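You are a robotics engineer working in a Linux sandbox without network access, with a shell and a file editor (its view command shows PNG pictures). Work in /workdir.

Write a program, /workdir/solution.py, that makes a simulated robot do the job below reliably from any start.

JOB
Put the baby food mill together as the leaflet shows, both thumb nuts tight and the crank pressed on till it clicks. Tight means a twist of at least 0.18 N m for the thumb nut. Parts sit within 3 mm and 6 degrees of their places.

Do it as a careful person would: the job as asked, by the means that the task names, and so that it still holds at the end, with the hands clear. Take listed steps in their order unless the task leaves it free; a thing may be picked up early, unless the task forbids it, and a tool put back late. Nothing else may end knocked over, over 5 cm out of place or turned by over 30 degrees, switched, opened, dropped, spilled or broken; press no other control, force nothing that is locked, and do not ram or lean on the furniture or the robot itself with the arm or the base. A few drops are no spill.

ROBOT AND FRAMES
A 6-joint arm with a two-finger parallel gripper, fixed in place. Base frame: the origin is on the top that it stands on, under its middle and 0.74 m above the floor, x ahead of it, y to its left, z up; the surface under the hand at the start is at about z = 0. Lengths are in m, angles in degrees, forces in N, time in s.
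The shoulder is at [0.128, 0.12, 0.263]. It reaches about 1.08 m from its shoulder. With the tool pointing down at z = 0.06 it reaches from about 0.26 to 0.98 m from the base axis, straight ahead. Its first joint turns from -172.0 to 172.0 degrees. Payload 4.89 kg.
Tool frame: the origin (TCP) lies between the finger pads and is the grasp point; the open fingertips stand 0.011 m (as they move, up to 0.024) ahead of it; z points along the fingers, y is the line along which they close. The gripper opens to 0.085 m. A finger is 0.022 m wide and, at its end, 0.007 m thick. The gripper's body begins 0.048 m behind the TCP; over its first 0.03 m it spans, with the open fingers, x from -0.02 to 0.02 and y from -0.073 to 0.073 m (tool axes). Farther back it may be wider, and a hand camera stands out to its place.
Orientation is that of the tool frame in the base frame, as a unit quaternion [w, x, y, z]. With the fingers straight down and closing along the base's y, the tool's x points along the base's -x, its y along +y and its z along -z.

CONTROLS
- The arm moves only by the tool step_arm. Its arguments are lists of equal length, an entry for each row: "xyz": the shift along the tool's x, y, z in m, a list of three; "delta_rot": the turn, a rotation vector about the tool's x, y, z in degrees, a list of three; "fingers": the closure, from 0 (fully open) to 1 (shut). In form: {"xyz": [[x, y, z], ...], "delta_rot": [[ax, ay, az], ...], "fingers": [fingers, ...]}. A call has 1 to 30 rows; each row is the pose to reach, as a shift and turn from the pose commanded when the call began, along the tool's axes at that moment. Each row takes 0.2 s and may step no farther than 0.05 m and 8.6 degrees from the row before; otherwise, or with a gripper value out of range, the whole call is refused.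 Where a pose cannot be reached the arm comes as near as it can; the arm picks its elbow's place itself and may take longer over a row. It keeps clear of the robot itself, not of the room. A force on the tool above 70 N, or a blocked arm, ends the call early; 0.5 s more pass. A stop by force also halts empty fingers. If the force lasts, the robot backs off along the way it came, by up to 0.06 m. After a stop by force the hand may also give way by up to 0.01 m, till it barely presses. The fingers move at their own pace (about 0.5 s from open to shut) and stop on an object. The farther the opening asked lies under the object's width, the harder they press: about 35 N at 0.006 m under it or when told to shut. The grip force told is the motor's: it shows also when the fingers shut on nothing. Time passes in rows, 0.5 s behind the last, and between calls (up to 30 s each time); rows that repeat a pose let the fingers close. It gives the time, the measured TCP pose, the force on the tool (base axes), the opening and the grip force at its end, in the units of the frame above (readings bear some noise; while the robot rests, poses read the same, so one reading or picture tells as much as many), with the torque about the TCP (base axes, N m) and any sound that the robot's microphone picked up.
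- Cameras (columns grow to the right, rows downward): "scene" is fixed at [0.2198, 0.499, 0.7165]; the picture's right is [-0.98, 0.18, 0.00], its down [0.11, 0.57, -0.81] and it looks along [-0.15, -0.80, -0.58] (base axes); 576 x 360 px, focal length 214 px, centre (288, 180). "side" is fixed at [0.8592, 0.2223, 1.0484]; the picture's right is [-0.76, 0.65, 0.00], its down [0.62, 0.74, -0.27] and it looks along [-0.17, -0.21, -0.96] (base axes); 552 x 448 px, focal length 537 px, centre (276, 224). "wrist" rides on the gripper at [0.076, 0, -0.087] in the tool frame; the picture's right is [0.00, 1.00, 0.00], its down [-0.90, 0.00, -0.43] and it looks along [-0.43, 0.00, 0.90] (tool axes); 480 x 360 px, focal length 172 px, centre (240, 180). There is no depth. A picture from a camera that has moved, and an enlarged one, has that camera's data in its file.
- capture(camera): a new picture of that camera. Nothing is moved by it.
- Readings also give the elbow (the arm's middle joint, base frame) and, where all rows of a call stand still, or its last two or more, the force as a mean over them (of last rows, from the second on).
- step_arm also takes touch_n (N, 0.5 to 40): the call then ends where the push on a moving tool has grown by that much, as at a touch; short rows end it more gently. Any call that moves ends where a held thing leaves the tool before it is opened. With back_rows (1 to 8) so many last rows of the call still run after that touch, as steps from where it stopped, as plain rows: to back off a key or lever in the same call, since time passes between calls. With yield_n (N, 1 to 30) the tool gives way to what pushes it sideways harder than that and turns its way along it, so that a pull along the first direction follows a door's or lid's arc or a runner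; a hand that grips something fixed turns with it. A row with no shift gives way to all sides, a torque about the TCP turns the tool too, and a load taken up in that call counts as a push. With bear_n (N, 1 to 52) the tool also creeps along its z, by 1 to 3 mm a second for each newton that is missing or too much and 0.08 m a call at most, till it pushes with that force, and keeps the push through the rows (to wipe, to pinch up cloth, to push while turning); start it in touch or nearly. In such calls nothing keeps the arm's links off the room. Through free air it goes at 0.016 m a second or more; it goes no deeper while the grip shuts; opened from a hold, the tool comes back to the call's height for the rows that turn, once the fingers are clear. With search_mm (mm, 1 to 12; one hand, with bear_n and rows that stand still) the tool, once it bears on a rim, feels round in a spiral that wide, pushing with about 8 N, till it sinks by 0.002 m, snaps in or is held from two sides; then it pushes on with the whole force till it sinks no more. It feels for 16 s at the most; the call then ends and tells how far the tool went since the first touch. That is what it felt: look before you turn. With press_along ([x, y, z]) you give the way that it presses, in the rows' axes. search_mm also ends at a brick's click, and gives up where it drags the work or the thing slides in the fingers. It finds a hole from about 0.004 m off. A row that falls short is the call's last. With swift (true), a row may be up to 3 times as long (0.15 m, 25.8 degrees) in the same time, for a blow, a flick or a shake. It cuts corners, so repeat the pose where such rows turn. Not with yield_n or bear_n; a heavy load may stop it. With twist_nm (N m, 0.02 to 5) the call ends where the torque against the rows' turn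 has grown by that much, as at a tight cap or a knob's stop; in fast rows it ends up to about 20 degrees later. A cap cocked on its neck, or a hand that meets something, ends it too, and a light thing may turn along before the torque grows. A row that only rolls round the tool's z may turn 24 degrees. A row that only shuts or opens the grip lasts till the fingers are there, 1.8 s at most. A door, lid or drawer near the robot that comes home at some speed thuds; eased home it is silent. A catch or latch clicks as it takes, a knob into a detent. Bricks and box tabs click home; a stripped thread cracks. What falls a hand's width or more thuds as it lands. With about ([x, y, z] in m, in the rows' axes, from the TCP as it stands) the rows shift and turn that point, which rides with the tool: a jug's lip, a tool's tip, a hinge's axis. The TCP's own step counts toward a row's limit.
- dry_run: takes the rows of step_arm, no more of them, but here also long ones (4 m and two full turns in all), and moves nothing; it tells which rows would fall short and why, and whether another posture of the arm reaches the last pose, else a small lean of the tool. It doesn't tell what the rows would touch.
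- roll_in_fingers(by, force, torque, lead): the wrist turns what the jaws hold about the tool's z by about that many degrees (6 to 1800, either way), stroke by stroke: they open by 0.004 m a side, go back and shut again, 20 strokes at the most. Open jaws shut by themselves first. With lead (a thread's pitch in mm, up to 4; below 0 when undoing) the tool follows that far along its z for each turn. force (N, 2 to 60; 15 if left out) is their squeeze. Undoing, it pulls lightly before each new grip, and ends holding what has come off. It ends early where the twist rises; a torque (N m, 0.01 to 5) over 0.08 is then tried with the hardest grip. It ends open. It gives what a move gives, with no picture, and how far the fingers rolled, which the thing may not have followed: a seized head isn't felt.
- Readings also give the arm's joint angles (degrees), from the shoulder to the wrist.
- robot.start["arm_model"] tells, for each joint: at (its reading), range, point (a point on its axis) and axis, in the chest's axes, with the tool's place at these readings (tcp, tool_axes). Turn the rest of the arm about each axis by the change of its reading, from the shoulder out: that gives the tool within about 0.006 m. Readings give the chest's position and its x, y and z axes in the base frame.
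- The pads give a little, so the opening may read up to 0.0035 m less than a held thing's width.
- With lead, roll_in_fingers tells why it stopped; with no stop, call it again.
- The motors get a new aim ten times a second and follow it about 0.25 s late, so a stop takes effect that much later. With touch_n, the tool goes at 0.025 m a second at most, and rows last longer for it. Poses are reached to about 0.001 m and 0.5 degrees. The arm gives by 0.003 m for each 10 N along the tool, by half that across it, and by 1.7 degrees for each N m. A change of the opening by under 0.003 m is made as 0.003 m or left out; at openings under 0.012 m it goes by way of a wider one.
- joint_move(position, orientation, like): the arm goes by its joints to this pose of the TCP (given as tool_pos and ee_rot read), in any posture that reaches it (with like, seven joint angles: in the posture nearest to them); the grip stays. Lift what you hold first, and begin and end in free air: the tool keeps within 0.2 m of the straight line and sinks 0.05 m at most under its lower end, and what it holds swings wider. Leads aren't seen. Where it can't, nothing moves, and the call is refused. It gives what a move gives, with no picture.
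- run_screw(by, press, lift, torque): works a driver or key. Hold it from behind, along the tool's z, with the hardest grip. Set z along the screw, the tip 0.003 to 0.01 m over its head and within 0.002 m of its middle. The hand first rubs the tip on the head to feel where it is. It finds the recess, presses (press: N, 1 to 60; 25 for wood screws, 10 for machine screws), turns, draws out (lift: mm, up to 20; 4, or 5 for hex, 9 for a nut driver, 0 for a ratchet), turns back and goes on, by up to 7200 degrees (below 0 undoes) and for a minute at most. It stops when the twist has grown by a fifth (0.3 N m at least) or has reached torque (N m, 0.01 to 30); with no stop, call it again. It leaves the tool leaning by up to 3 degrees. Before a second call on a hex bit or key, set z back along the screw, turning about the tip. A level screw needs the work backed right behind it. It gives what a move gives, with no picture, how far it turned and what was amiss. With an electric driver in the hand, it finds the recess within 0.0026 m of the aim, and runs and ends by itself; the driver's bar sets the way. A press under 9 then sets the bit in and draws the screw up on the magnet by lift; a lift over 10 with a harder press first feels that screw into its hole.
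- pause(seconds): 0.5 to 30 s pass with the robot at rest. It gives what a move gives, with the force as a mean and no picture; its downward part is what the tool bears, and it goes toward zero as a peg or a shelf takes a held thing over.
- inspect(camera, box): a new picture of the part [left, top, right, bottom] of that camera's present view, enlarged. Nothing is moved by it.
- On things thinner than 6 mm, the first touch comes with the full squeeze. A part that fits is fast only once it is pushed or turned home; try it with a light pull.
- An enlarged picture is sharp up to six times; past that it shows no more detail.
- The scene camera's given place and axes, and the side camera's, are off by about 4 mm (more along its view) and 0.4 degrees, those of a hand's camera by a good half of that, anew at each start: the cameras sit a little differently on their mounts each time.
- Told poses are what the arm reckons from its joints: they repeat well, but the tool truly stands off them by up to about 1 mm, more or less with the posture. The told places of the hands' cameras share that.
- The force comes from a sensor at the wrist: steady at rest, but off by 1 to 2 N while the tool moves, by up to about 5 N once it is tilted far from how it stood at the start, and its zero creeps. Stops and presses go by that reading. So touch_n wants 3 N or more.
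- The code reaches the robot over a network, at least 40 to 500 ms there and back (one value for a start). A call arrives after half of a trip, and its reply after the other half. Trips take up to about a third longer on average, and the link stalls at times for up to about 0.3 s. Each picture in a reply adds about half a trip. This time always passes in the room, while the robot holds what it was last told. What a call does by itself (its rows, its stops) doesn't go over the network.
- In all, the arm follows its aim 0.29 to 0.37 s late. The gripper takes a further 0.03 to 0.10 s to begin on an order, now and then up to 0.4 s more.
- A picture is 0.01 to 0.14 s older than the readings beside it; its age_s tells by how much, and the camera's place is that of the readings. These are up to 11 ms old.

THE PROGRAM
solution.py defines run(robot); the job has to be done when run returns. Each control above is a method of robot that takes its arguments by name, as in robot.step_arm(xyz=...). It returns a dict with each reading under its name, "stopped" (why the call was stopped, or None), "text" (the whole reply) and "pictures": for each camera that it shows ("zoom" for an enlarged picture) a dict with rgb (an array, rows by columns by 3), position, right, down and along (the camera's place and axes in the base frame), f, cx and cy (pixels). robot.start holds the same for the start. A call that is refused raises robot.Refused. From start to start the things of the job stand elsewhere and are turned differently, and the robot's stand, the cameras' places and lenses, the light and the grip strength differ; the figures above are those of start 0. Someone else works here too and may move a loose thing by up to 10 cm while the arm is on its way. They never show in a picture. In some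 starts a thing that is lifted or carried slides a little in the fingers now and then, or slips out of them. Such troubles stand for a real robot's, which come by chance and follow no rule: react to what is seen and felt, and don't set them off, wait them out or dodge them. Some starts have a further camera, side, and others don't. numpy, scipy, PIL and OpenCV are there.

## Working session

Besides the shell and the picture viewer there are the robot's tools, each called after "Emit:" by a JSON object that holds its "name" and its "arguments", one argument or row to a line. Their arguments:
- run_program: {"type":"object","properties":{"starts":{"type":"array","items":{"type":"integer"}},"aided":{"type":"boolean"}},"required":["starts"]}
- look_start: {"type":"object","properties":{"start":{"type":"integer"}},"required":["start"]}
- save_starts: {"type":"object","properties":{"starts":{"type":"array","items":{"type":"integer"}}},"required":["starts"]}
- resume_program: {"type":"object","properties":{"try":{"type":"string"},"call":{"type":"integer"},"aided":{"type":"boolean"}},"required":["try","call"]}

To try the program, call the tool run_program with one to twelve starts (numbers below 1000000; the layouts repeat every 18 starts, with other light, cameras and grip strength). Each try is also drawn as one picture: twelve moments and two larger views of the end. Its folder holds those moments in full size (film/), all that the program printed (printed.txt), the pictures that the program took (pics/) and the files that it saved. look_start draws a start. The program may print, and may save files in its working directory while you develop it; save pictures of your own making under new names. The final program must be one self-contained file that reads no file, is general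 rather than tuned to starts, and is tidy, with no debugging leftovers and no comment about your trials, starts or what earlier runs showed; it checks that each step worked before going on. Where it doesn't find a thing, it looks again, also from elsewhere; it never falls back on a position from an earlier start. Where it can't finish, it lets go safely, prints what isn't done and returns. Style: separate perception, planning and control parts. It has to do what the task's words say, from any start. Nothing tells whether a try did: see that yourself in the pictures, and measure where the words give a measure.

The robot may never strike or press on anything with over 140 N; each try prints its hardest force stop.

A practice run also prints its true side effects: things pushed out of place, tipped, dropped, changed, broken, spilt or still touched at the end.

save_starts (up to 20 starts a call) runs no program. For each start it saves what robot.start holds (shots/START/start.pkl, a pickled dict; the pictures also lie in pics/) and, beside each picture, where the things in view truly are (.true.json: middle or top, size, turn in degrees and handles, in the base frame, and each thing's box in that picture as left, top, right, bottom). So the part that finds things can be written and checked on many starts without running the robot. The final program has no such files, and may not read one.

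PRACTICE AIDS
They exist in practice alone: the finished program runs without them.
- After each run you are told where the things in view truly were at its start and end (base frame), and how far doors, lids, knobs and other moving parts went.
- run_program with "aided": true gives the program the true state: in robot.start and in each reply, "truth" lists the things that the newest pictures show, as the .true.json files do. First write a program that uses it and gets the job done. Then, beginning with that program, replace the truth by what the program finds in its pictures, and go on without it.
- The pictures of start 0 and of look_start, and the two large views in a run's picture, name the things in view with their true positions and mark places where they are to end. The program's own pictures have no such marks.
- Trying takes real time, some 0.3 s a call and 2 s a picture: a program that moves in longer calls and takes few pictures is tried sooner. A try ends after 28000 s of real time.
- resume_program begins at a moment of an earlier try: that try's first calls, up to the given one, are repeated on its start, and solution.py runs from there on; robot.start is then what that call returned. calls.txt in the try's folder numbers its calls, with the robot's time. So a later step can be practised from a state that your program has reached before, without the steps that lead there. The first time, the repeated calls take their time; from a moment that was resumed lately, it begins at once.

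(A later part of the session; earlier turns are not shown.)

```bash
cd /workdir/dev; cat src/70_job.py
```

```text
# =====================================================================================
# The job: keeping track of the things, handling them, and the leaflet's steps
# =====================================================================================

LOOSE_PARTS = (HOPPER, DISC, BAR, CRANK, PADDLE, SLEEVE, NUT, NUT)
ATTEMPTS = 12
SEARCHES = 2
TIGHT = 0.25
PITCH = 1.0
ASIDES = ((0, 0), (-0.7, -0.4), (0.8, 0), (0, 0.9), (0, -1), (-1.5, 0.4), (1.5, -0.9), (1.3, 1.2), (-1.5, -1.3))
PRESSES = (12, 20, 28, 36, 44, 52)


class Scout:
    """Takes the hand about among the things, and looks for those whose places are not known."""

    def __init__(self, arm, eyes, linkage):
        self.arm, self.eyes, self.linkage = arm, eyes, linkage
        self.searches = collections.Counter()

    def planner(self, but=None):
        things = [thing for thing in self.eyes.things if thing is not but]
        return Planner(self.linkage, things, self.eyes.places, self.eyes.unseen)

    def travel(self, goal):
        """Go to a pose, high enough to pass over any thing whose place is not known."""
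        gap = max(self.arm.gap, FULL_GAP * (1 - self.arm.closure))
        lowest = max([thing.kind.mesh.vertices[:, 2].max() + 0.11 for thing in self.eyes.lost], default=0.0)
        self.arm.follow(self.planner().path(self.arm.aim, goal, gap, self.eyes.held, lowest))

    def visit(self, stations):
        """Go to each of the stations at which there is room, with the fingers out of the picture if they are empty."""
        for station in stations:
            if self.planner().slack(station, FULL_GAP, self.eyes.held) > 0:
                if not self.eyes.held:
                    self.arm.set_gap(FULL_GAP)
                self.travel(station)
                yield station

    def search(self, stations, wanted):
        """Look from one station after another until the wanted things are found at rest; gives the views."""
        views = []
        for _ in self.visit(itertools.takewhile(lambda _: set(wanted) & set(self.eyes.lost), stations)):
            views.append(self.eyes.look())
            self.eyes.take_stock(views[-1])
        return views

    def round(self, point, distance):
        """Stations on three sides of a point."""
        return [self.linkage.vantage(point, distance, yaw, tilt=-8) for yaw in (110, 0, -110)]

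    def overlooks(self):
        """Stations high over the table. The wrist looks about first; then the base swings the shoulder backward."""
        bearing = self.linkage.posture(self.arm.aim).bearing
        return [self.linkage.tool_at(bearing + swing, 0.56, 0.57, turn(X, lean) @ turn(Y, 18) @ DOWN)
                for swing in (0, 20, 40, -15, -30, -45) for lean in (0, -30, 30)]

    def sweep(self, bearing):
        """Stations low enough to make out the small parts."""
        return [turn(Z, bearing + offset) @ shift(reach, 0, 0.38) @ DOWN
                for reach, offsets in ((0.76, (-20, -40, 5, 30)), (0.88, (-10, -30, 15))) for offset in offsets]

    def survey(self, mill):
        """Calibrate the camera, then find the tall things from high up and the small ones from lower down."""
        leaflet, parts = Thing(LEAFLET, np.eye(4)), [Thing(kind, np.eye(4)) for kind in LOOSE_PARTS]
        self.eyes.things, self.eyes.lost = [], [leaflet, mill]
        self.arm.follow([placed(self.arm.aim, [*self.arm.aim[:2, 3], 0.5])])
        stations = self.overlooks()
        if not any(self.eyes.calibrate() for _ in self.visit(stations[:9])):
            raise Mishap("the camera does not make out the fingers")
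        self.search(stations, [leaflet, mill])
        if self.eyes.lost:
            raise Mishap(f"the {self.eyes.lost[0].kind.name} is not to be seen")
        self.eyes.lost += parts
        self.search(self.sweep(heading(mill.middle)), parts)
        if mill in self.eyes.things:
            self.eyes.calibrate(mill, [self.eyes.look(mill.cloud) for _ in self.visit(self.round(mill.middle, 0.33))])
        for thing in self.eyes.lost:
            thing.pose = shift(*np.mean(self.eyes.places, axis=0))

    def examine(self, thing, hunch):
        """Look closely, from three sides, for a lost part round the pose that it may have."""
        place = apply(hunch, thing.kind.middle)
        views = [self.eyes.look([place], thing.kind.size / 2 + 0.035) for _ in self.visit(self.round(place, 0.3))]
        if views:
            self.eyes.trace(thing, views, hunch)

    def find(self, thing):
        """Look for a lost thing round where it was last, then all over the table."""
        place, views = thing.middle * [1, 1, 0], []
        wider = [self.linkage.vantage(apply(turn(Z, offset), place), 0.48) for offset in (-22, 22)]
        wider += [self.linkage.vantage(place * 0.7, 0.55, yaw) for yaw in (60, -60)]
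        everywhere = self.sweep(heading(np.mean(self.eyes.places, axis=0)) + 12)
        for stations, radius in ((self.round(place, 0.42), 0.25), (wider, 0.4), (everywhere, 0.58)):
            views += self.search(self.overlooks() if thing.kind is LEAFLET else stations, [thing])
            if not thing.kind.grasps:
                continue
            if thing in self.eyes.things:
                self.eyes.lose(thing)
                self.examine(thing, thing.pose)
                if thing in self.eyes.lost:
                    self.eyes.regain(thing)
            elif views:
                hunches = Rummage(thing.kind, views, self.eyes.things, place).guesses(radius, 3, apart=0.05)
                for hunch in itertools.takewhile(lambda _: thing in self.eyes.lost, hunches):
                    self.examine(thing, hunch)
            if thing in self.eyes.things:
                break

    def check_table(self):
        """Look over the whole table for things that have moved, and find those that are lost, large ones first."""
        if not self.eyes.lost:
            middle = np.mean([thing.middle for thing in self.eyes.things], axis=0)
            for _ in self.visit([self.linkage.vantage(middle, 0.55, tilt=12)]):
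                self.eyes.take_stock(self.eyes.look())
        sought = set()
        while set(self.eyes.lost) - sought:
            things = sorted([thing for thing in self.eyes.lost if thing not in sought], key=lambda thing: -thing.kind.size)
            sought.update(things)
            for thing in things:
                if self.searches[thing] < SEARCHES and not (self.eyes.held and thing.kind.grasps):
                    self.find(thing)
                    self.searches[thing] += thing in self.eyes.lost


class Handler:
    """Takes parts up and sets them down."""

    def __init__(self, arm, eyes, scout):
        self.arm, self.eyes, self.scout = arm, eyes, scout
        self.width = 0.0

    def pick(self, thing, grasp):
        self.width = grasp.width
        self.arm.set_gap(grasp.width + SPARE_GAP)
        self.scout.travel(thing.pose @ grasp.tool @ shift(z=-BACK_OFF))
        self.eyes.expect(thing, 0.005)
        self.arm.follow([thing.pose @ grasp.tool @ shift(z=-0.035)])
        if self.arm.feel(thing.pose @ grasp.tool, 5) > 0.003:
            raise Mishap(f"the fingers met something on their way to the {thing.kind.name}")
        self.eyes.expect(thing, 0.002)
        if not self.arm.grip(grasp.width):
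            self.arm.open(grasp.width + SPARE_GAP)
            raise Mishap(f"the fingers missed the {thing.kind.name}")
        self.eyes.take(thing)
        self.arm.follow([shift(z=LIFT) @ self.arm.aim], 0.015)

    def release(self):
        self.arm.open(self.width + SPARE_GAP)
        self.eyes.let_go()
        self.back_off()

    def back_off(self):
        self.arm.follow([self.scout.linkage.within_reach(self.arm.aim @ shift(z=-BACK_OFF))], 0.02)

    def put_down(self, rest):
        thing = self.eyes.held
        self.scout.travel(shift(z=LIFT) @ rest @ inverse(thing.pose))
        self.eyes.fit_held([self.eyes.look_at_held()])
        self.arm.follow([shift(z=rise) @ rest @ inverse(thing.pose) for rise in (LIFT, 0.012)])
        self.arm.feel(shift(z=-0.003) @ rest @ inverse(thing.pose), 4, (0.003, 0.007))
        self.release()
        thing.pose = rest
        self.eyes.expect(thing, 0.006)

    def fetch(self, part, goals, rise):
        """Take a part in a grasp that suits one of the goals, by way of the table if need be; gives that goal."""
        for _ in range(7):
            move = self.scout.planner(part).transfer(part, goals, rise)
            if move is None:
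                self.make_room(part)
                continue
            part.pose = move.start
            self.pick(part, move.grasp)
            if move.final:
                return move.goal
            self.put_down(move.goal)
        raise Mishap(f"the {part.kind.name} would not be turned")

    def make_room(self, part):
        """Move the nearest loose neighbour of a part that can be taken toward a free spot."""
        for thing in self.eyes.neighbours(part):
            planner = self.scout.planner(thing)
            for rests in itertools.islice(planner.rests(thing), 2):
                move = planner.transfer(thing, rests, LIFT)
                if move:
                    thing.pose = move.start
                    self.pick(thing, move.grasp)
                    return self.put_down(move.goal)
        raise Mishap(f"there is no way to take the {part.kind.name}")

    def clear_hand(self):
        """Leave the hand empty and in free air; a part that it still holds is set down on the table."""
        if self.eyes.held and self.arm.hold is not None:
            self.scout.check_table()
            self.put_down(self.scout.planner().parking(self.eyes.held, self.arm.tool, self.width))
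        elif self.eyes.held:
            self.eyes.lose(self.eyes.let_go())
        if self.arm.tool[2, 3] < 0.2:
            self.back_off()

    def withdraw(self):
        """Take the hand up, clear of everything; what it still holds is first lowered onto what lies beneath."""
        if self.arm.hold is not None:
            self.arm.feel(shift(z=-self.arm.aim[2, 3]) @ self.arm.aim, 4)
            self.release()
        self.arm.follow([self.scout.linkage.within_reach(placed(self.arm.aim, [*self.arm.aim[:2, 3], 0.42]))])


class Job:
    def __init__(self, robot):
        self.arm = Arm(robot)
        self.eyes = Eyes(robot, self.arm)
        self.scout = Scout(self.arm, self.eyes, Linkage(robot.start))
        self.handler = Handler(self.arm, self.eyes, self.scout)
        self.mill = Thing(POT, np.eye(4))
        self.seated = {POT: np.eye(4)}

    def seats(self, step):
        """The poses in the mill's frame, one for each yaw, that will do for a step's part."""
        x, y, z = np.array(step.seat) * MM
        dx, dy, _ = self.seated[step.guide][:3, 3]
        return [shift(x + dx, y + dy, z) @ turn(Z, yaw) for yaw in step.yaws]

    def misfit(self, step, seat, pose):
        return step.misfit(self.mill.pose @ seat, pose)

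    def over(self, seat, rise):
        """The tool's pose that holds the part a rise above a seat."""
        return shift(z=rise) @ self.mill.pose @ seat @ inverse(self.eyes.held.pose)

    def sight(self, step, seat):
        """Make out the held part and the mill in the same pictures."""
        views = [self.eyes.look(self.mill.cloud), self.eyes.look_at_held()]
        if len(step.holes) > 1:
            holes = apply(self.arm.tool @ self.eyes.held.pose, np.array(step.holes) * MM)
            views += [self.eyes.look([hole, hole - 0.03 * Z], 0.02) for hole in holes]
        if not self.eyes.fit_held(views):
            raise Mishap(f"the {step.kind.name} can't be made out in the fingers")
        self.eyes.fit_mill(views, self.mill, seat[:3, 3])
        if self.scout.planner().slack(self.over(seat, 0), self.handler.width + SPARE_GAP) < -0.003:
            raise Mishap(f"the {step.kind.name} sits awry in the fingers")

    def lower(self, step, seat):
        """Lower the part past one edge after another and down to its seat; tells whether it got there."""
        top = self.arm.aim
        start = self.over(seat, 0)[2, 3]
        for rise in [edge - 0.008 for edge in step.edges if edge > 0.012] + [-0.003]:
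            edges = [edge - rise - 0.001 for edge in (*step.edges, 0.002)]
            self.arm.feel(placed(top, [*top[:2, 3], start + rise]), 12, edges)
            if not self.eyes.fit_held([self.eyes.look_at_held()]):
                return False
            due = shift(z=max(rise, 0)) @ self.mill.pose @ seat
            if step.misfit(due, self.arm.tool @ self.eyes.held.pose, lag=0.002 * (rise > 0)) > 1:
                return False
        return True

    def insert(self, step, seat):
        """Bring the held part down to its seat; where it catches, lift it and come down a little to one side."""
        hover = step.edges[0] + 0.007
        self.scout.travel(self.over(seat, step.clear))
        self.sight(step, seat)
        self.arm.follow([self.over(seat, step.clear), self.over(seat, hover)], 0.02)
        for x, y in ASIDES:
            self.sight(step, seat)
            holes = apply(self.eyes.held.pose, np.array(step.holes) * MM)
            aside = apply(turn(Z, heading(self.arm.tool[:3, 0])), [x * MM, y * MM, 0])
            self.arm.settle(shift(*aside) @ self.over(seat, hover - 0.003), holes)
            if self.lower(step, seat):
                return
            print(f"the {step.kind.name} caught on its way down")
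            self.arm.follow([placed(self.arm.aim, [*self.arm.aim[:2, 3], self.over(seat, hover + 0.002)[2, 3]])], 0.008)
        raise Mishap(f"the {step.kind.name} won't go down")

    def inspect(self, step, part, seat):
        """Make sure, with the hand off it, that the part is at its seat."""
        part.pose = self.mill.pose @ seat
        views = [self.eyes.look(self.mill.cloud), self.eyes.look(part.cloud)]
        self.eyes.fit_mill(views, self.mill, seat[:3, 3])
        self.eyes.fit_seated(views, part, self.mill.pose @ seat)
        if self.misfit(step, seat, part.pose) > 1:
            raise Mishap(f"the {step.kind.name} is not at its seat")

    def tighten(self, step, nut, seat):
        """Screw a thumb nut down from straight above until it is tight."""
        self.arm.set_gap(0.028 + SPARE_GAP)
        tool = self.scout.planner(nut).upright_tool(nut.pose, 0.0065, 0.028, ANY_YAW)
        self.scout.travel(shift(z=0.016) @ tool)
        self.inspect(step, nut, seat)
        tool = placed(tool, nut.pose[:3, 3] + (0.0065 + fingertip(0.028)) * Z)
        self.arm.settle(shift(z=0.012) @ tool, [[0, 0, 0.02]])
        if self.arm.feel(tool, 5) > 0.003:
            raise Mishap("the fingers met something on their way to the thumb nut")
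        tight = self.arm.screw(PITCH, TIGHT)
        self.handler.back_off()
        self.inspect(step, nut, shift(z=-step.travel) @ seat)
        if not tight:
            raise Mishap("the thumb nut did not come tight")

    def press_on(self, step, crank, seat):
        """Press on the crank's hub with the shut fingertips until it clicks."""
        self.arm.set_gap(0.0)
        tool = self.scout.planner(crank).upright_tool(crank.pose, 0.020, 0.0, (0, 180))
        self.scout.travel(shift(z=0.012) @ tool)
        self.arm.settle(shift(z=0.005) @ tool, [[0, 0, 0.02]])
        self.arm.feel(shift(z=-0.003) @ tool, 4, (0.003,))
        self.arm.press(PRESSES)
        self.arm.set_gap(0.04)
        self.handler.back_off()
        self.inspect(step, crank, shift(z=-step.travel) @ seat)
        if not self.arm.clicked():
            raise Mishap("the crank did not click")

    def join(self, step, part, seat):
        """From now on the part is seen, and kept clear of, as a piece of the mill."""
        seen = inverse(self.mill.pose) @ part.pose
        pose = shift(z=-step.travel) @ between(seat, placed(seat, [*seen[:2, 3], seat[2, 3]]), step.play)
        if len(step.holes) == 1:
            pose = placed(turn(Z, heading(seen[:3, 0])), pose[:3, 3])
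        self.eyes.things.remove(part)
        self.seated[step.kind] = pose
        self.mill.kind = Kind("mill", self.mill.kind.mesh.joined(step.kind.mesh, pose), 180)

    def attempt(self, step):
        self.scout.check_table()
        parts = [thing for thing in self.eyes.things if thing.kind is step.kind]
        if not parts or self.mill in self.eyes.lost:
            raise Mishap(f"the {(self.mill if parts else step).kind.name} is not to be seen")
        part = min(parts, key=lambda part: norm(part.middle - self.mill.middle))
        seat = min(self.seats(step), key=lambda seat: self.misfit(step, seat, part.pose))
        if self.misfit(step, seat, part.pose) > 1:
            goal = self.handler.fetch(part, [self.mill.pose @ seat for seat in self.seats(step)], step.clear)
            seat = inverse(self.mill.pose) @ goal
            self.arm.heard = ""
            self.insert(step, seat)
            self.handler.release()
            self.inspect(step, part, seat)
        if step.kind is NUT:
            self.tighten(step, part, seat)
        if step.kind is CRANK:
            self.press_on(step, part, seat)
        self.join(step, part, seat)

    def do(self, step):
        """Try a step until it is done, each time with an empty hand; tells whether it is."""
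        self.scout.searches.clear()
        return persist(step.name, ATTEMPTS, self.handler.clear_hand, lambda: self.attempt(step))


def persist(name, attempts, *actions):
    """Do the actions in turn, and begin again whatever goes wrong; tells whether they went through."""
    for _ in range(attempts):
        try:
            for action in actions:
                action()
            return True
        except Exception as trouble:
            print(f"{name}: {trouble}")
    return False


def run(robot):
    job, left = Job(robot), STEPS
    if persist("looking round", 3, lambda: job.scout.survey(job.mill)):
        left = list(itertools.dropwhile(job.do, STEPS))
    persist("emptying the hand", 3, job.handler.clear_hand)
    persist("clearing away", 3, job.handler.withdraw)
    print("Not done: " + ", ".join(step.name for step in left) if left else "The mill is put together.")
```

```bash
cd /workdir/dev; cat src/37_rummage.py src/40_eyes.py
```

```text
# =====================================================================================
# Perception: finding a part that has fallen, however it lies
# =====================================================================================


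class Evidence:
    """The odds for each colour in a view: 1 where it shows, less if known things account for it, below 0 elsewhere."""

    def __init__(self, view, things, distance):
        self.view = view
        depths = np.full((3, *view.size[::-1]), 9, np.float32)
        for thing in things:
            points, colours = thing.kind.skin
            seen = apply(inverse(view.pose) @ thing.pose, points)
            keep = view.holds(view.pixels(seen)) & (seen[:, 2] > NEAR)
            columns, rows = np.round(view.pixels(seen[keep])).astype(int).T
            np.minimum.at(depths, (colours[keep], rows, columns), seen[keep, 2])
        splat = np.ones((2 * int(0.0015 * view.f / distance) + 3,) * 2)
        depths = np.dstack([cv2.erode(depth, splat) for depth in depths])
        depth = depths.min(2)
        expected = cv2.dilate(np.uint8(depths < np.minimum(depth + 0.006, 9)[:, :, None]), splat)
        shares = view.colours[:, :, :3]
        lit = ramp(view.brightness, 20, 40)[:, :, None]
        free = view.paint(view.hand, view.tool)[:, :, None] < 0
        odds = shares * (1 - 0.75 * expected) - 0.7 * (1 - shares) * lit
        self.odds = np.pad(odds * free, ((1, 1), (1, 1), (0, 0)))
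        self.depth = np.pad(depth, 1)

    def spots(self, colours, count, chance):
        """Places on the known things or on the table, drawn from those behind the unexplained colours."""
        rows, columns = np.nonzero(self.odds[:, :, np.unique(colours)].max(2) > 0.5)
        drawn = chance.integers(0, max(len(rows), 1), count * (len(rows) > 0))
        rows, columns = rows[drawn], columns[drawn]
        eye = self.view.pose[:3, 3]
        rays = np.c_[(np.c_[columns, rows] - 1 - self.view.centre) / self.view.f, np.ones(len(rows))]
        rays = rays @ self.view.pose[:3, :3].T
        return eye + rays * np.minimum(self.depth[rows, columns], eye[2] / np.maximum(-rays[:, 2], 0.1))[:, None]

    def weigh(self, points, normals, colours):
        """For each row of surface points, the mean odds at them, as far as they face the camera and aren't hidden."""
        to_camera = inverse(self.view.pose).astype(np.float32)
        seen = points @ to_camera[:3, :3].T + to_camera[:3, 3]
        facing = np.maximum(-((normals @ to_camera[:3, :3].T) * unit(seen)).sum(2), 0)
        columns, rows = np.moveaxis(np.clip(self.view.pixels(seen) + 1.5, 0, self.view.size + 1).astype(int), 2, 0)
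        return (self.odds[rows, columns, colours] * facing * (seen[:, :, 2] < self.depth[rows, columns] + 0.006)).mean(1)


class Rummage:
    """Weighs poses of a part by the colours in several views. The part lies on the table or on the known things."""

    CELL = 0.003

    def __init__(self, kind, views, things, centre):
        self.kind, self.centre = kind, centre
        self.chance = np.random.default_rng(0)
        self.evidence = [Evidence(view, things, norm(view.pose[:3, 3] - centre)) for view in views]
        points, triangles = kind.mesh.scatter(kind.size / 40)
        chosen = self.chance.permutation(len(points))[:300]
        self.points = np.float32(points[chosen] - kind.middle)
        self.normals = np.float32(kind.mesh.normals[kind.mesh.owners[triangles[chosen]]])
        self.colours = kind.mesh.colours[triangles[chosen]]
        relief = np.zeros((400, 400), np.float32)
        for thing in things:
            points = apply(thing.pose, thing.kind.skin[0])
            np.maximum.at(relief, self.cells(points), points[:, 2])
        self.relief = cv2.erode(relief, np.ones((3, 3)))

    def cells(self, points):
        return tuple(np.clip((points[..., i] - self.centre[i]) / self.CELL + 200, 0, 399).astype(int) for i in (0, 1))

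    def weigh(self, turns, places, propped):
        """The scores and the middles of poses.

        A place is x, y and the lift off the table or, where the part is propped, off whatever lies beneath it.
        """
        matrices = np.float32(turns.as_matrix()).transpose(0, 2, 1)
        middles = np.float32(places * [1, 1, 0])
        points = self.points @ matrices + middles[:, None]
        middles[:, 2] = (self.relief[self.cells(points)] * propped[:, None] - points[:, :, 2]).max(1) + places[:, 2]
        points[:, :, 2] += middles[:, 2:]
        odds = [evidence.weigh(points, self.normals @ matrices, self.colours) for evidence in self.evidence]
        return 4 * np.mean(odds, axis=0) - 3 * np.abs(places[:, 2]), middles

    def score(self, pose):
        """About the share of a part at this pose that shows as unexplained colour."""
        points, normals = apply(pose, self.points + self.kind.middle)[None], (self.normals @ pose[:3, :3].T)[None]
        return 4 * float(np.mean([evidence.weigh(points, normals, self.colours) for evidence in self.evidence]))

    def draw(self, radius, count):
        """Random turns and places of the part near unexplained colours within a radius of the centre."""
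        chance, rests = self.chance, self.kind.rests
        spots = np.concatenate([evidence.spots(self.colours, 4000, chance) for evidence in self.evidence])
        spots = np.concatenate([spots[norm((spots - self.centre)[:, :2]) < radius], [self.centre]])
        tilts = chance.normal(0, 1, (count, 3)) * [1, 1, 0] * chance.choice([0, 0.3, 1.2, 1.2], (count, 1))
        turns = (Rotation.from_rotvec(chance.uniform(0, 2 * np.pi, (count, 1)) * Z) * Rotation.from_rotvec(tilts)
                 * Rotation.from_matrix([rest[:3, :3] for rest in rests])[chance.integers(0, len(rests), count)])
        places = spots[chance.integers(0, len(spots), count)] - turns.apply(self.points.mean(0))
        return turns, (places + chance.normal(0, self.kind.size / 12, (count, 3))) * [1, 1, 0]

    def guesses(self, radius, count, apart=0.0, climbers=160, tries=16):
        """Unlike poses within a radius of the centre, likeliest first, found by climbing from random ones."""
        chance, size = self.chance, self.kind.size
        turns, places = self.draw(radius, 100 * climbers)
        propped = chance.random(len(places)) < 0.7
        scores, middles = self.weigh(turns, places, propped)
        order = np.argsort(-scores)
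        sorts = np.round(np.c_[turns.apply(Z) * 1.5, middles / (0.03 + size / 2)])[order]
        best = order[np.sort(np.unique(sorts, axis=0, return_index=True)[1])[:climbers]]
        for stride in np.geomspace(0.4, 0.03, 20):
            origin = np.repeat(best, tries)
            moves = chance.normal(0, stride, (len(origin), 6)) * (chance.random((len(origin), 6)) < 0.5)
            moves[::tries] = 0
            turns, propped = turns[origin] * Rotation.from_rotvec(moves[:, 3:]), propped[origin]
            places = places[origin] + moves[:, :3] * [size / 4, size / 4, 0.01]
            scores, middles = self.weigh(turns, places, propped)
            best = scores.reshape(-1, tries).argmax(1) + tries * np.arange(len(best))
        poses = []
        for i in best[np.argsort(-scores[best])]:
            pose = shift(*middles[i]) @ turn(turns[i].as_rotvec(degrees=True)) @ shift(*-self.kind.middle)
            taken = any(self.kind.alike(pose, other) or norm(apply(other, self.kind.middle) - middles[i]) < apart
                        for other in poses)
            if len(poses) < count and scores[i] > 0 and not taken:
                poses.append(pose)
        return poses

# =====================================================================================
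# Perception: what is known of the things, kept up to date with the wrist camera
# =====================================================================================


class Eyes:
    """Takes the pictures. Knows the things on the table, the mill among them, and the part in the fingers.

    The table lies between the places at which parts have been found. Furniture may stand in the unseen space.
    """

    def __init__(self, robot, arm):
        self.robot, self.arm = robot, arm
        self.correction = np.eye(4)
        self.wood = np.array([0.22, 0.35])
        self.things, self.lost, self.places = [], [], []
        self.unseen = low_space()
        self.held = None

    def look(self, points=None, margin=0.01):
        """A view of all that the camera sees, or an enlarged one round some points."""
        box = None if points is None else self.box_round(points, margin)
        if box is None:
            view = View(self.robot.capture(camera="wrist")["pictures"]["wrist"], self.correction)
            wood = wood_chroma(view)
            self.wood = self.wood if wood is None else wood
        else:
            view = View(self.robot.inspect(camera="wrist", box=box)["pictures"]["zoom"], self.correction)
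        view.colours = colour_shares(view, self.wood)
        view.hand = hand_mesh(self.arm.gap)
        return view

    def look_at_held(self):
        return self.look(apply(self.arm.tool, self.held.cloud))

    def box_round(self, points, margin):
        """The part of the whole picture that holds the points, or None if that is nearly all of it."""
        whole = View(self.robot.start["pictures"]["wrist"], np.eye(4))
        seen = apply(inverse(self.arm.tool @ MOUNT @ self.correction), points)
        pixels = np.clip(whole.pixels(seen), 0, whole.size)
        share = ((np.ptp(pixels, axis=0) + 2 * margin * whole.f / np.median(norm(seen))) / whole.size).max()
        if share > 0.9:
            return None
        size = whole.size * max(share, 1 / 6)
        corner = np.clip((pixels.min(0) + pixels.max(0) - size) / 2, 0, whole.size - size)
        return [int(value) for value in np.round([*corner, *(corner + size)])]

    def screen(self, views, subject=None):
        """Set all that is known, but for the subject, as the views' screens."""
        for view in views:
            view.screens = [(view.hand, view.tool)]
            view.screens += [(thing.kind.mesh, thing.pose) for thing in self.things if thing is not subject]
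            if self.held not in (None, subject):
                view.screens.append((self.held.kind.mesh, view.tool @ self.held.pose))
        return views

    def calibrate(self, landmark=None, views=()):
        """Find how the camera sits on its mount from the open finger pads, and from views of a standing thing.

        Tells whether they were made out well.
        """
        def landmark_from(view):
            return lambda values: inverse(view.tool @ MOUNT @ nudge(values)) @ landmark.pose @ nudge(values[6:])

        pads = self.look(apply(self.arm.tool, OPEN_PADS.vertices), 0.006)
        tracks = [(OPEN_PADS, pads, lambda values: inverse(MOUNT @ nudge(values)))]
        tracks += [(landmark.kind.mesh, view, landmark_from(view)) for view in self.screen(views, landmark)]
        fit = align(tracks, [0.002, 0.002, 0.003, 0.2, 0.2, 0.2, 0.003, 0.003, 0.0005, 0.05, 0.05, 1],
                    [0.006, 0.003, 0.0015, 0.0008, 0.0005])
        if fit.support > 0.6:
            self.correction = nudge(fit.values)
        return fit.support > 0.6

    def identify(self, kind, pose, doubt, subject=None):
        """Try a guess at a resting thing's pose on an enlarged view; gives its merit (0 if false) and the true pose."""
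        view, = self.screen([self.look(apply(pose, kind.cloud), doubt + 0.008)], subject)
        pose, fit = fit_resting([view], kind, pose, doubt)
        score, shown = likeness(view, kind, pose)
        least_support, least_shown = (0.78, 0.6) if kind is LEAFLET else (0.45 if score > 0.55 else 0.58, 0.4)
        true = fit.support > least_support and (subject is not None or (shown > least_shown and score > 0.35))
        return true * (fit.support + max(score, 0) / 2), pose

    def confirm(self, thing, doubt):
        """Refine the pose of a thing on the table, or count it as lost; tells whether it is where it was."""
        merit, pose = self.identify(thing.kind, thing.pose, doubt, thing)
        if merit:
            thing.pose = pose
        else:
            self.lose(thing)
        return merit > 0

    def expect(self, thing, doubt):
        """Refine the pose of a thing that plans rest on, which must be much the same."""
        before = thing.pose
        if not (self.confirm(thing, doubt) and thing.kind.alike(before, thing.pose)):
            raise Mishap(f"the {thing.kind.name} is not where it was")

    def lose(self, thing):
        self.things.remove(thing)
        self.lost.append(thing)

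    def regain(self, thing):
        self.lost.remove(thing)
        self.things.append(thing)
        if thing.kind is not LEAFLET:
            self.places.append(thing.middle * [1, 1, 0])

    def neighbours(self, part):
        """The other loose parts that lie within the fingers' span of a part, nearest first."""
        tree = cKDTree(part.cloud)
        gaps = {thing: tree.query(thing.cloud)[0].min() for thing in self.things if thing.kind.grasps}
        return sorted((thing for thing in gaps if thing is not part and gaps[thing] < 0.07), key=gaps.get)

    def take(self, thing):
        """Note that the fingers have shut on a thing."""
        self.things.remove(thing)
        thing.pose, self.held = inverse(self.arm.tool) @ thing.pose, thing

    def let_go(self):
        """Note that the held part has left the fingers, and return it."""
        thing, self.held = self.held, None
        thing.pose = self.arm.tool @ thing.pose
        self.things.append(thing)
        return thing

    def take_stock(self, view):
        """Give up the things that a wide view shows to be gone, and search it for the lost ones, large ones first."""
        self.unseen = not_seen_through(view, self.unseen)
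        strays = any(thing.kind.grasps for thing in self.lost)
        for thing in list(self.things):
            if view.shows(thing.cloud) and (thing.kind.grasps or not strays):
                if absence(self.screen([view], thing)[0], thing) > 0.3:
                    self.confirm(thing, 0.008)
        below = view.pose[:3, 3] * [1, 1, 0]
        for thing in sorted(self.lost, key=lambda thing: -thing.kind.size):
            best, pose = 0.0, None
            if not thing.kind.grasps and view.shows(thing.cloud):
                best, pose = self.identify(thing.kind, thing.pose, 0.012, thing)
            for guess in proposals(self.screen([view])[0], thing.kind, below, 1.2 * view.pose[2, 3]):
                if best < 1.2:
                    found = self.identify(thing.kind, guess, max(0.006, thing.kind.size / 25))
                    best, pose = max((best, pose), found, key=lambda pair: pair[0])
            if best:
                turned = abs(wrap(heading(pose[:3, 0]) - heading(thing.pose[:3, 0]))) > 90
                thing.pose = pose @ turn(Z, 180 * (turned and thing.kind.period == 180 and tilt_of(pose) < 5))
                self.regain(thing)

    def trace(self, thing, views, hunch):
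        """Make out a lost part, however it lies, in close views round the pose that it may have."""
        kind, best = thing.kind, 0.0
        rummage = Rummage(kind, self.screen(views), self.things, apply(hunch, kind.middle))
        guesses = [hunch] + rummage.guesses(kind.size / 2 + 0.03, 8)
        for guess in guesses + [kind.on_its_head(guess) for guess in guesses[:3] if kind is NUT]:
            pose, fit = fit_resting(views, kind, guess, 0.004, freely=True)
            merit = fit.support + rummage.score(pose) / 2
            sunk = apply(pose, kind.cloud)[:, 2].min() < -0.003
            if fit.support > 0.5 and merit > max(best, 0.72) and not sunk:
                best, thing.pose = merit, kind.plainest(pose)
        if best:
            self.regain(thing)
            for neighbour in self.neighbours(thing):
                self.confirm(neighbour, 0.005)

    def fit_mill(self, views, mill, pivot):
        """Refine the mill's pose, most truly at a point of it; it counts as lost if it is not made out."""
        level = shift(*mill.pose[:3, 3]) @ turn(Z, heading(mill.pose[:3, 0]))
        guesses = [shift(*0.007 * way) @ level for way in (X, -X, Y, -Y)]
        pose, fit = refine(mill.kind.mesh, level, self.screen(views, mill), level @ shift(*pivot),
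                           [0.003, 0.003, 0.001, 0.2, 0.2, 1.0], [0.005, 0.003, 0.0015, 0.001], guesses)
        if fit.support < 0.5:
            self.lose(mill)
            raise Mishap(f"the {mill.kind.name} is not where it was")
        mill.pose = pose

    def fit_held(self, views):
        """Refine the held part's pose in the tool frame; tells whether it was made out."""
        tool, mesh = views[0].tool, self.held.kind.mesh
        for view in self.screen(views, self.held):
            view.screens = view.screens[:1]
        pads = tool @ shift(z=fingertip(self.arm.gap) - 0.008)
        pose = tool @ self.held.pose
        slides = [shift(z=0.004), shift(z=0.009), shift(x=0.004), shift(x=-0.004)]
        slides += [turn(axis, angle) for axis in (Y, Z) for angle in (-10, -4, 4, 10)]
        guesses = [pads @ slide @ inverse(pads) @ pose for slide in slides]
        pose, fit = refine(mesh, pose, views, pads, [0.0015, 0.0008, 0.0015, 1.5, 4, 4],
                           [0.004, 0.002, 0.001, 0.0007], guesses)
        if fit.support > 0.5:
            self.held.pose = inverse(tool) @ pose
        return fit.support > 0.5

    def fit_seated(self, views, part, seat):
        """Refine the pose of a part that should be at a seat; it counts as lost if it is not made out there."""
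        guesses = [shift(z=rise) @ seat for rise in (-0.005, 0.005)]
        part.pose, fit = refine(part.kind.mesh, seat, self.screen(views, part), seat,
                                [0.001, 0.001, 0.002, 1, 1, 4], [0.004, 0.002, 0.001, 0.0007], guesses)
        if fit.support < 0.5:
            self.lose(part)
            raise Mishap(f"the {part.kind.name} can't be made out at its seat")
```

```bash
cd /workdir/dev; cat src/50_plan.py src/60_arm.py
```

```text
# =====================================================================================
# Planning: postures, clearances, paths and grasps
# =====================================================================================

BACK_OFF = 0.06
LIFT = 0.035
MOST_SLANT = 63
BRIM = 0.07


@dataclass
class Posture:
    bearing: float
    stretch: float
    roll: float
    swerve: float
    limbs: list


@dataclass
class Move:
    """A part is taken with a grasp from its start pose to a goal, which may be its final one."""

    start: np.ndarray
    grasp: Grasp
    goal: np.ndarray
    final: bool


class Linkage:
    """The arm's links, for the posture (elbow up) in which it holds the tool at a pose."""

    FULL_STRETCH = 0.985

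    def __init__(self, start):
        model = start["arm_model"]
        base, shoulder, _, elbow, wrist, knuckle, flange = np.array(model["point"])
        side, link_axis, tool_axis = np.array(model["axis"])[[1, 5, 6]]
        self.base = base + start["chest position"]
        self.offsets = [(point - base) @ side for point in (shoulder, elbow, knuckle)]
        self.upper, self.fore = norm(np.cross([elbow - shoulder, wrist - elbow], side))
        self.link = abs((flange - knuckle) @ link_axis)
        self.hand = (model["tcp"] - knuckle) @ tool_axis

    def posture(self, tool):
        along = tool[:3, 2]
        hub = tool[:3, 3] - self.hand * along
        x, y, _ = hub - self.base
        bearing = np.arctan2(y, x) - np.arcsin(min(1.0, self.offsets[2] / np.hypot(x, y)))
        out = np.array([np.cos(bearing), np.sin(bearing), 0])
        side = np.cross(Z, out)
        link = unit(np.cross(along, side))
        wrist = hub - self.link * link - self.offsets[2] * side
        span = norm(wrist - self.base)
        bend = np.arccos(np.clip((self.upper ** 2 + span ** 2 - self.fore ** 2) / (2 * self.upper * span), -1, 1))
        rise = np.arctan2(wrist[2] - self.base[2], (wrist - self.base) @ out) + bend
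        elbow = self.base + self.upper * (np.cos(rise) * out + np.sin(rise) * Z)
        limbs = [(self.base, self.base + 0.165 * side, 0.062),
                 (self.base + self.offsets[0] * side, elbow + self.offsets[0] * side, 0.056),
                 (elbow, elbow + self.offsets[0] * side, 0.075),
                 (elbow + self.offsets[1] * side, wrist + self.offsets[1] * side, 0.047),
                 (wrist - 0.01 * side, wrist + self.offsets[2] * side, 0.048),
                 (hub - (self.link + 0.02) * link, hub, 0.048),
                 (hub - 0.02 * along, hub + 0.11 * along, 0.048)]
        roll = np.degrees(np.arctan2(np.cross(tool[:3, 0], link) @ along, -link @ tool[:3, 0]))
        swerve = np.degrees(np.arcsin(abs(along @ side)))
        return Posture(np.degrees(bearing), span / (self.upper + self.fore), roll, swerve, limbs)

    def tool_at(self, bearing, reach, rise, attitude):
        """The tool's pose with the first joint at a bearing and the wrist's hub that far out and up from the shoulder."""
        return shift(*self.base) @ turn(Z, bearing) @ shift(reach, self.offsets[2], rise) @ attitude @ shift(z=self.hand)

    def within_reach(self, tool):
        """The pose, drawn in toward the base as far as the arm needs."""
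        inward = shift(*unit((self.base - tool[:3, 3]) * [1, 1, 0]) * 0.004)
        for _ in range(150):
            if self.posture(tool).stretch <= self.FULL_STRETCH:
                break
            tool = inward @ tool
        return tool

    def vantage(self, point, distance, yaw=0.0, tilt=5.0):
        """A pose of the tool from which the camera has a point in the clear part of its picture."""
        tool = turn(Z, heading(point) + yaw) @ turn(Y, tilt) @ DOWN
        sight = apply(tool @ MOUNT, distance * unit(np.array([0, -0.2, 1])))
        return self.within_reach(placed(tool, point - sight))


class Planner:
    """Plans among the things as they stand now. Slack is the room to spare beyond each body's own margin.

    The places are known to be on the table. Farther than a brim beyond them, unseen space counts as furniture.
    """

    def __init__(self, linkage, things, places, unseen):
        self.linkage, self.places = linkage, places
        self.points = np.concatenate([thing.cloud for thing in things] + [[[0, 0, -1.0]]])
        self.tree = cKDTree(self.points)
        known = [*places, *self.points[self.points[:, 2] < 0.01], *(linkage.base + 0.12 * np.array([X, Y, -X, -Y]))]
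        bounds = ConvexHull(np.array(known)[:, :2]).equations
        self.furniture = cKDTree(unseen[(unseen[:, :2] @ bounds[:, :2].T + bounds[:, 2]).max(1) > BRIM])
        self.costs = {}

    def too_low(self, a, b, radius):
        """Whether a link would come too near the table or the furniture round it."""
        lowest = min(a[2], b[2]) - radius
        if lowest > FURNITURE + GRAIN:
            return False
        gaps = self.furniture.query(np.linspace(a, b, 9), distance_upper_bound=radius + GRAIN)[0]
        return lowest < 0.015 or np.isfinite(gaps).any()

    def slack(self, tool, gap, load=None):
        """The least slack of hand, arm and load to the things; -1 if any of them would be too near the table."""
        spans = np.array(finger_spans(gap) + BODY_SPANS) * MM
        margins = np.array([0.002] * 6 + [0.006] * 3)
        centres, halves = spans.mean(2), np.ptp(spans, axis=2) / 2
        if (apply(tool, centres)[:, 2] - halves @ np.abs(tool[2, :3]) < margins - 0.0012).any():
            return -1.0
        local = apply(inverse(tool), self.points)
        local = local[norm(local - [0.01, 0, -0.06]) < 0.17]
        gaps = norm(np.maximum(np.abs(local[:, None] - centres) - halves, 0)) - margins
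        least = gaps.min(initial=0.04)
        for a, b, radius in self.linkage.posture(tool).limbs:
            if self.too_low(a, b, radius):
                return -1.0
            points = self.points[self.points[:, 2] > min(a[2], b[2]) - radius - 0.06] - a
            share = np.clip(points @ (b - a) / norm(b - a) ** 2, 0, 1)
            least = min(least, norm(points - share[:, None] * (b - a)).min(initial=1) - radius - 0.012)
        if load is not None:
            carried = apply(tool @ load.pose, load.kind.cloud[::2])
            least = min(least, self.tree.query(carried, distance_upper_bound=0.05)[0].min() - 0.003,
                        carried[:, 2].min())
        return float(least)

    def arch(self, start, goal, height):
        """Three runs of poses: up from the start to a height, across with the wrist unwinding, and down to the goal."""
        def line(a, b):
            return [between(a, b, share) for share in np.linspace(0, 1, int(strides(a, b, 0.02, 6)) + 2)]

        tops = [self.linkage.within_reach(placed(pose, [*pose[:2, 3], max(height, pose[2, 3])])) for pose in (start, goal)]
        rolls = [self.linkage.posture(pose).roll for pose in tops]
        unrolled = [pose @ turn(Z, -roll) for pose, roll in zip(tops, rolls)]
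        bearings = np.unwrap([heading(pose[:3, 3]) for pose in tops], period=360)
        ahead = [turn(Z, -bearing) @ pose for pose, bearing in zip(unrolled, bearings)]
        count = int(max(strides(*unrolled, 0.02, 6), abs(rolls[1] - rolls[0]) / 6)) + 2
        across = [turn(Z, np.interp(share, (0, 1), bearings)) @ between(*ahead, share)
                  @ turn(Z, np.interp(share, (0, 1), rolls)) for share in np.linspace(0, 1, count)]
        return [[self.linkage.within_reach(pose) for pose in run] for run in (line(start, tops[0]), across, line(tops[1], goal))]

    def path(self, start, goal, gap, load=None, lowest=0.0):
        """The lowest clear way between two poses of the tool that crosses over at a given height or above."""
        floor = min(0.0, self.slack(start, gap, load), self.slack(goal, gap, load)) - 0.002
        best, best_slack = None, floor
        for height in np.arange(np.clip(min(start[2, 3], goal[2, 3]), lowest, 0.5), 0.53, 0.03):
            up, across, down = self.arch(start, goal, height)
            if any(self.slack(pose, gap, load) < floor for pose in up + down):
                continue
            least = min(self.slack(pose, gap, load) for pose in across)
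            if least > best_slack + 0.002:
                best, best_slack = up + across + down, least
            if least > 0.022:
                break
        if best is None:
            raise Mishap("no clear way for the arm")
        return best

    def cost(self, tool, width, rise):
        """How awkward it is to come to a grasp along the fingers and to lift from it; infinite if it can't be done."""
        if tool[2, 2] > -np.cos(np.radians(MOST_SLANT)):
            return np.inf
        key = np.round(tool[:3] * [50, 50, 50, 500]).astype(int).tobytes()
        if key not in self.costs:
            self.costs[key] = self.reckon_cost(tool, width, rise)
        return self.costs[key]

    def reckon_cost(self, tool, width, rise):
        poses = [tool, tool @ shift(z=-BACK_OFF / 2), tool @ shift(z=-BACK_OFF), shift(z=rise) @ tool]
        postures = [self.linkage.posture(pose) for pose in poses]
        stretch, roll = max(posture.stretch for posture in postures), abs(postures[0].roll)
        if stretch > Linkage.FULL_STRETCH or roll > 165 or postures[0].swerve > 62:
            return np.inf
        least = 1.0
        for pose in poses:
            least = min(least, self.slack(pose, width + SPARE_GAP))
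            if least < 0:
                return np.inf
        return 3 * ramp(-least, -0.012, 0) + 3 * ramp(stretch, 0.94, 0.985) + (roll / 110) ** 2

    def free_spots(self, thing, count=6):
        """Clear spots between the places for setting a part down, best first."""
        spots = np.array([a + share * (b - a) for a, b in itertools.combinations(self.places, 2)
                          for share in np.linspace(0, 1, 9)])
        room = cKDTree(self.points * [1, 1, 0]).query(spots)[0] - thing.kind.size / 2
        merit = np.minimum(room, 0.10) - 0.4 * np.abs(norm(spots) - 0.76)
        chosen = []
        for spot in spots[room > 0.01][np.argsort(-merit[room > 0.01])]:
            if len(chosen) < count and all(norm(spot - other) > 0.06 for other in chosen):
                chosen.append(spot)
        return chosen

    def rests(self, thing):
        """For one free spot after another, the poses in which a part can be set down; at last, also as it lies now."""
        choices = thing.kind.rests, thing.kind.rests + [thing.kind.grounded(thing.pose)]
        for ways, spot in itertools.product(choices, self.free_spots(thing)):
            yield [shift(*spot) @ turn(Z, yaw) @ way for way in ways for yaw in range(0, 360, 30)]

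    def transfer(self, thing, seats, rise):
        """The next move of a part toward one of the seats: to the seat, or to a rest from which to take it anew."""
        grasps, guises = thing.kind.grasps, thing.kind.guises(thing.pose)
        own = np.array([grasp.cost for grasp in grasps])

        def costs_at(poses):
            return np.array([[self.cost(pose @ grasp.tool, grasp.width, LIFT) for grasp in grasps] for pose in poses])

        picking = costs_at(guises)[:, None] + own
        seating = np.array([[self.cost(seat @ grasp.tool, grasp.width, rise) if grasp.true else np.inf
                             for grasp in grasps] for seat in seats])
        for rests in itertools.chain([[]], self.rests(thing) if np.isfinite(picking).any() else []):
            resting, onward = costs_at(rests).reshape(-1, len(grasps)), seating
            for _ in range(3):
                leaving = (resting + own + onward.min(0)).min(1)
                onward = np.concatenate([seating, resting + leaving[:, None] + 6])
            total = picking + onward
            if np.isfinite(total).any():
                guise, goal, grasp = np.unravel_index(total.argmin(), total.shape)
                return Move(guises[guise], grasps[grasp], (seats + rests)[goal], goal < len(seats))
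        return None

    def parking(self, held, tool, width):
        """The handiest pose in which to set down a part that is in the fingers, upright if that can be."""
        for rests in self.rests(Thing(held.kind, tool @ held.pose)):
            costs = [self.cost(rest @ inverse(held.pose), width, LIFT) + tilt_of(rest) / 10 for rest in rests]
            if np.isfinite(costs).any():
                return rests[np.argmin(costs)]
        raise Mishap(f"there is no place to set the {held.kind.name} down")

    def upright_tool(self, pose, height, width, yaws):
        """The handiest pose of the tool straight over a part, with the fingertips at a height (m) above its foot."""
        level = shift(*pose[:3, 3]) @ turn(Z, heading(pose[:3, 0]))
        tools = [level @ shift(z=height + fingertip(width)) @ turn(Z, yaw) @ DOWN for yaw in yaws]
        costs = [self.cost(tool, width, LIFT) for tool in tools]
        if not np.isfinite(costs).any():
            raise Mishap("the hand has no room over the mill")
        return tools[np.argmin(costs)]

# =====================================================================================
# Control: moving the arm and the fingers
# =====================================================================================

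MOST_ROWS = 30


class Arm:
    """Sends rows of poses. Rows count from the commanded pose (the aim), so that is tracked beside the measured one."""

    def __init__(self, robot):
        self.robot = robot
        self.closure = 0.0
        self.hold = None
        self.heard = ""
        self.read(robot.start)

    def read(self, reply, aim=None):
        w, x, y, z = reply["ee_rot"]
        self.tool = shift(*reply["tool_pos"])
        self.tool[:3, :3] = Rotation.from_quat([x, y, z, w]).as_matrix()
        self.gap = float(np.clip(reply["finger_gap"], 0, FULL_GAP))
        self.force = np.array(reply["contact_force"])
        self.stopped = reply["stopped"] or ("out of reach" if "out of reach" in reply["text"] else "")
        self.heard += str(reply.get("heard", ""))
        self.aim = self.tool if aim is None or self.stopped else between(aim, self.tool, 0.35)
        if self.hold is not None and ("left the tool" in self.stopped or self.gap < 0.4 * self.hold):
            self.hold = None
            raise Dropped("the part slipped out of the fingers")

    def send(self, poses, **options):
        """Go through poses a row each; tells whether all of them were gone through."""
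        for first in range(0, len(poses), MOST_ROWS):
            batch = poses[first:first + MOST_ROWS]
            rows = [inverse(self.aim) @ pose for pose in batch]
            self.read(self.robot.step_arm(xyz=[row[:3, 3].tolist() for row in rows],
                                          delta_rot=[rotation_vector(row).tolist() for row in rows],
                                          fingers=[self.closure] * len(rows), **options), batch[-1])
            if self.stopped:
                return False
        return True

    def follow(self, path, stride=0.04):
        """Go along a path through free air, easing in and out."""
        path = [self.aim, *path]
        marks = np.cumsum([0] + [strides(a, b, stride, 7) + 1e-6 for a, b in zip(path, path[1:])])
        count = int(marks[-1]) + 4 if marks[-1] > 1 else 2
        paces = np.minimum(np.minimum(np.arange(1, count + 1), np.arange(count, 0, -1) - 0.5) / 3, 1)
        places = np.interp(np.cumsum(paces) / paces.sum() * marks[-1], marks, np.arange(len(path)))
        rows = [between(path[int(place)], path[min(int(place) + 1, len(path) - 1)], place % 1) for place in places]
        if not self.send(rows + rows[-1:]):
            raise Mishap(f"a move ended early ({self.stopped})")

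    def settle(self, goal, points):
        """Go to a pose so that some points of the tool frame stand truly over their places.

        The joints stick on short moves, so each approach comes from a little way off in every direction.
        """
        for attempt in range(6):
            sense = (-1) ** attempt
            self.follow([placed(turn([1, 1, 1], 0.8 * sense) @ goal, goal[:3, 3] + [0.002 * sense, 0.002 * sense, 0.003])])
            self.send([goal] * 2)
            if norm((apply(self.tool, points) - apply(goal, points))[:, :2]).max() < 0.00036 + 0.00005 * attempt:
                break

    def feel(self, goal, touch, edges=(0.0,)):
        """Go straight to a pose until a touch, slowest near the edges (distances before the goal); tells what is left."""
        start = self.aim
        length = left = max(norm(goal[:3, 3] - start[:3, 3]), 1e-4)
        rows = []
        while left > 0:
            left -= np.clip(0.5 * np.abs(left - np.array(edges)).min() - 0.001, 0.001, 0.005)
            rows.append(between(start, goal, min(1.0, 1 - left / length)))
        self.send(rows, touch_n=touch)
        return float((goal[:3, 3] - self.tool[:3, 3]) @ (goal[:3, 3] - start[:3, 3]) / length)

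    def set_gap(self, gap):
        """Set the opening that the next rows carry."""
        self.closure = float(np.clip(1 - gap / FULL_GAP, 0, 1))

    def open(self, gap):
        self.hold = None
        self.set_gap(gap)
        self.send([self.aim])

    def grip(self, width):
        """Shut the fingers; tells whether they hold something of about that width."""
        self.open(0.0)
        if max(0.0015, width - 0.004) < self.gap < width + 0.004:
            self.hold = self.gap
        return self.hold is not None

    def screw(self, pitch, torque):
        """Turn what stands between the fingers down a thread; tells whether the twist rose to the torque."""
        for _ in range(5):
            self.read(self.robot.roll_in_fingers(by=720, torque=torque, lead=pitch))
            if self.stopped:
                break
        return "torque asked for" in self.stopped

    def clicked(self):
        return "snap" in self.heard or "click" in self.heard

    def press(self, forces):
        """Bear down along the fingers with one force after another until a click, then come off."""
        start = self.aim
        for force in forces:
            if not self.clicked():
                self.send([self.aim] * 10, bear_n=force)
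        self.follow([start @ shift(z=-0.03)], 0.015)
        self.aim = self.tool
```

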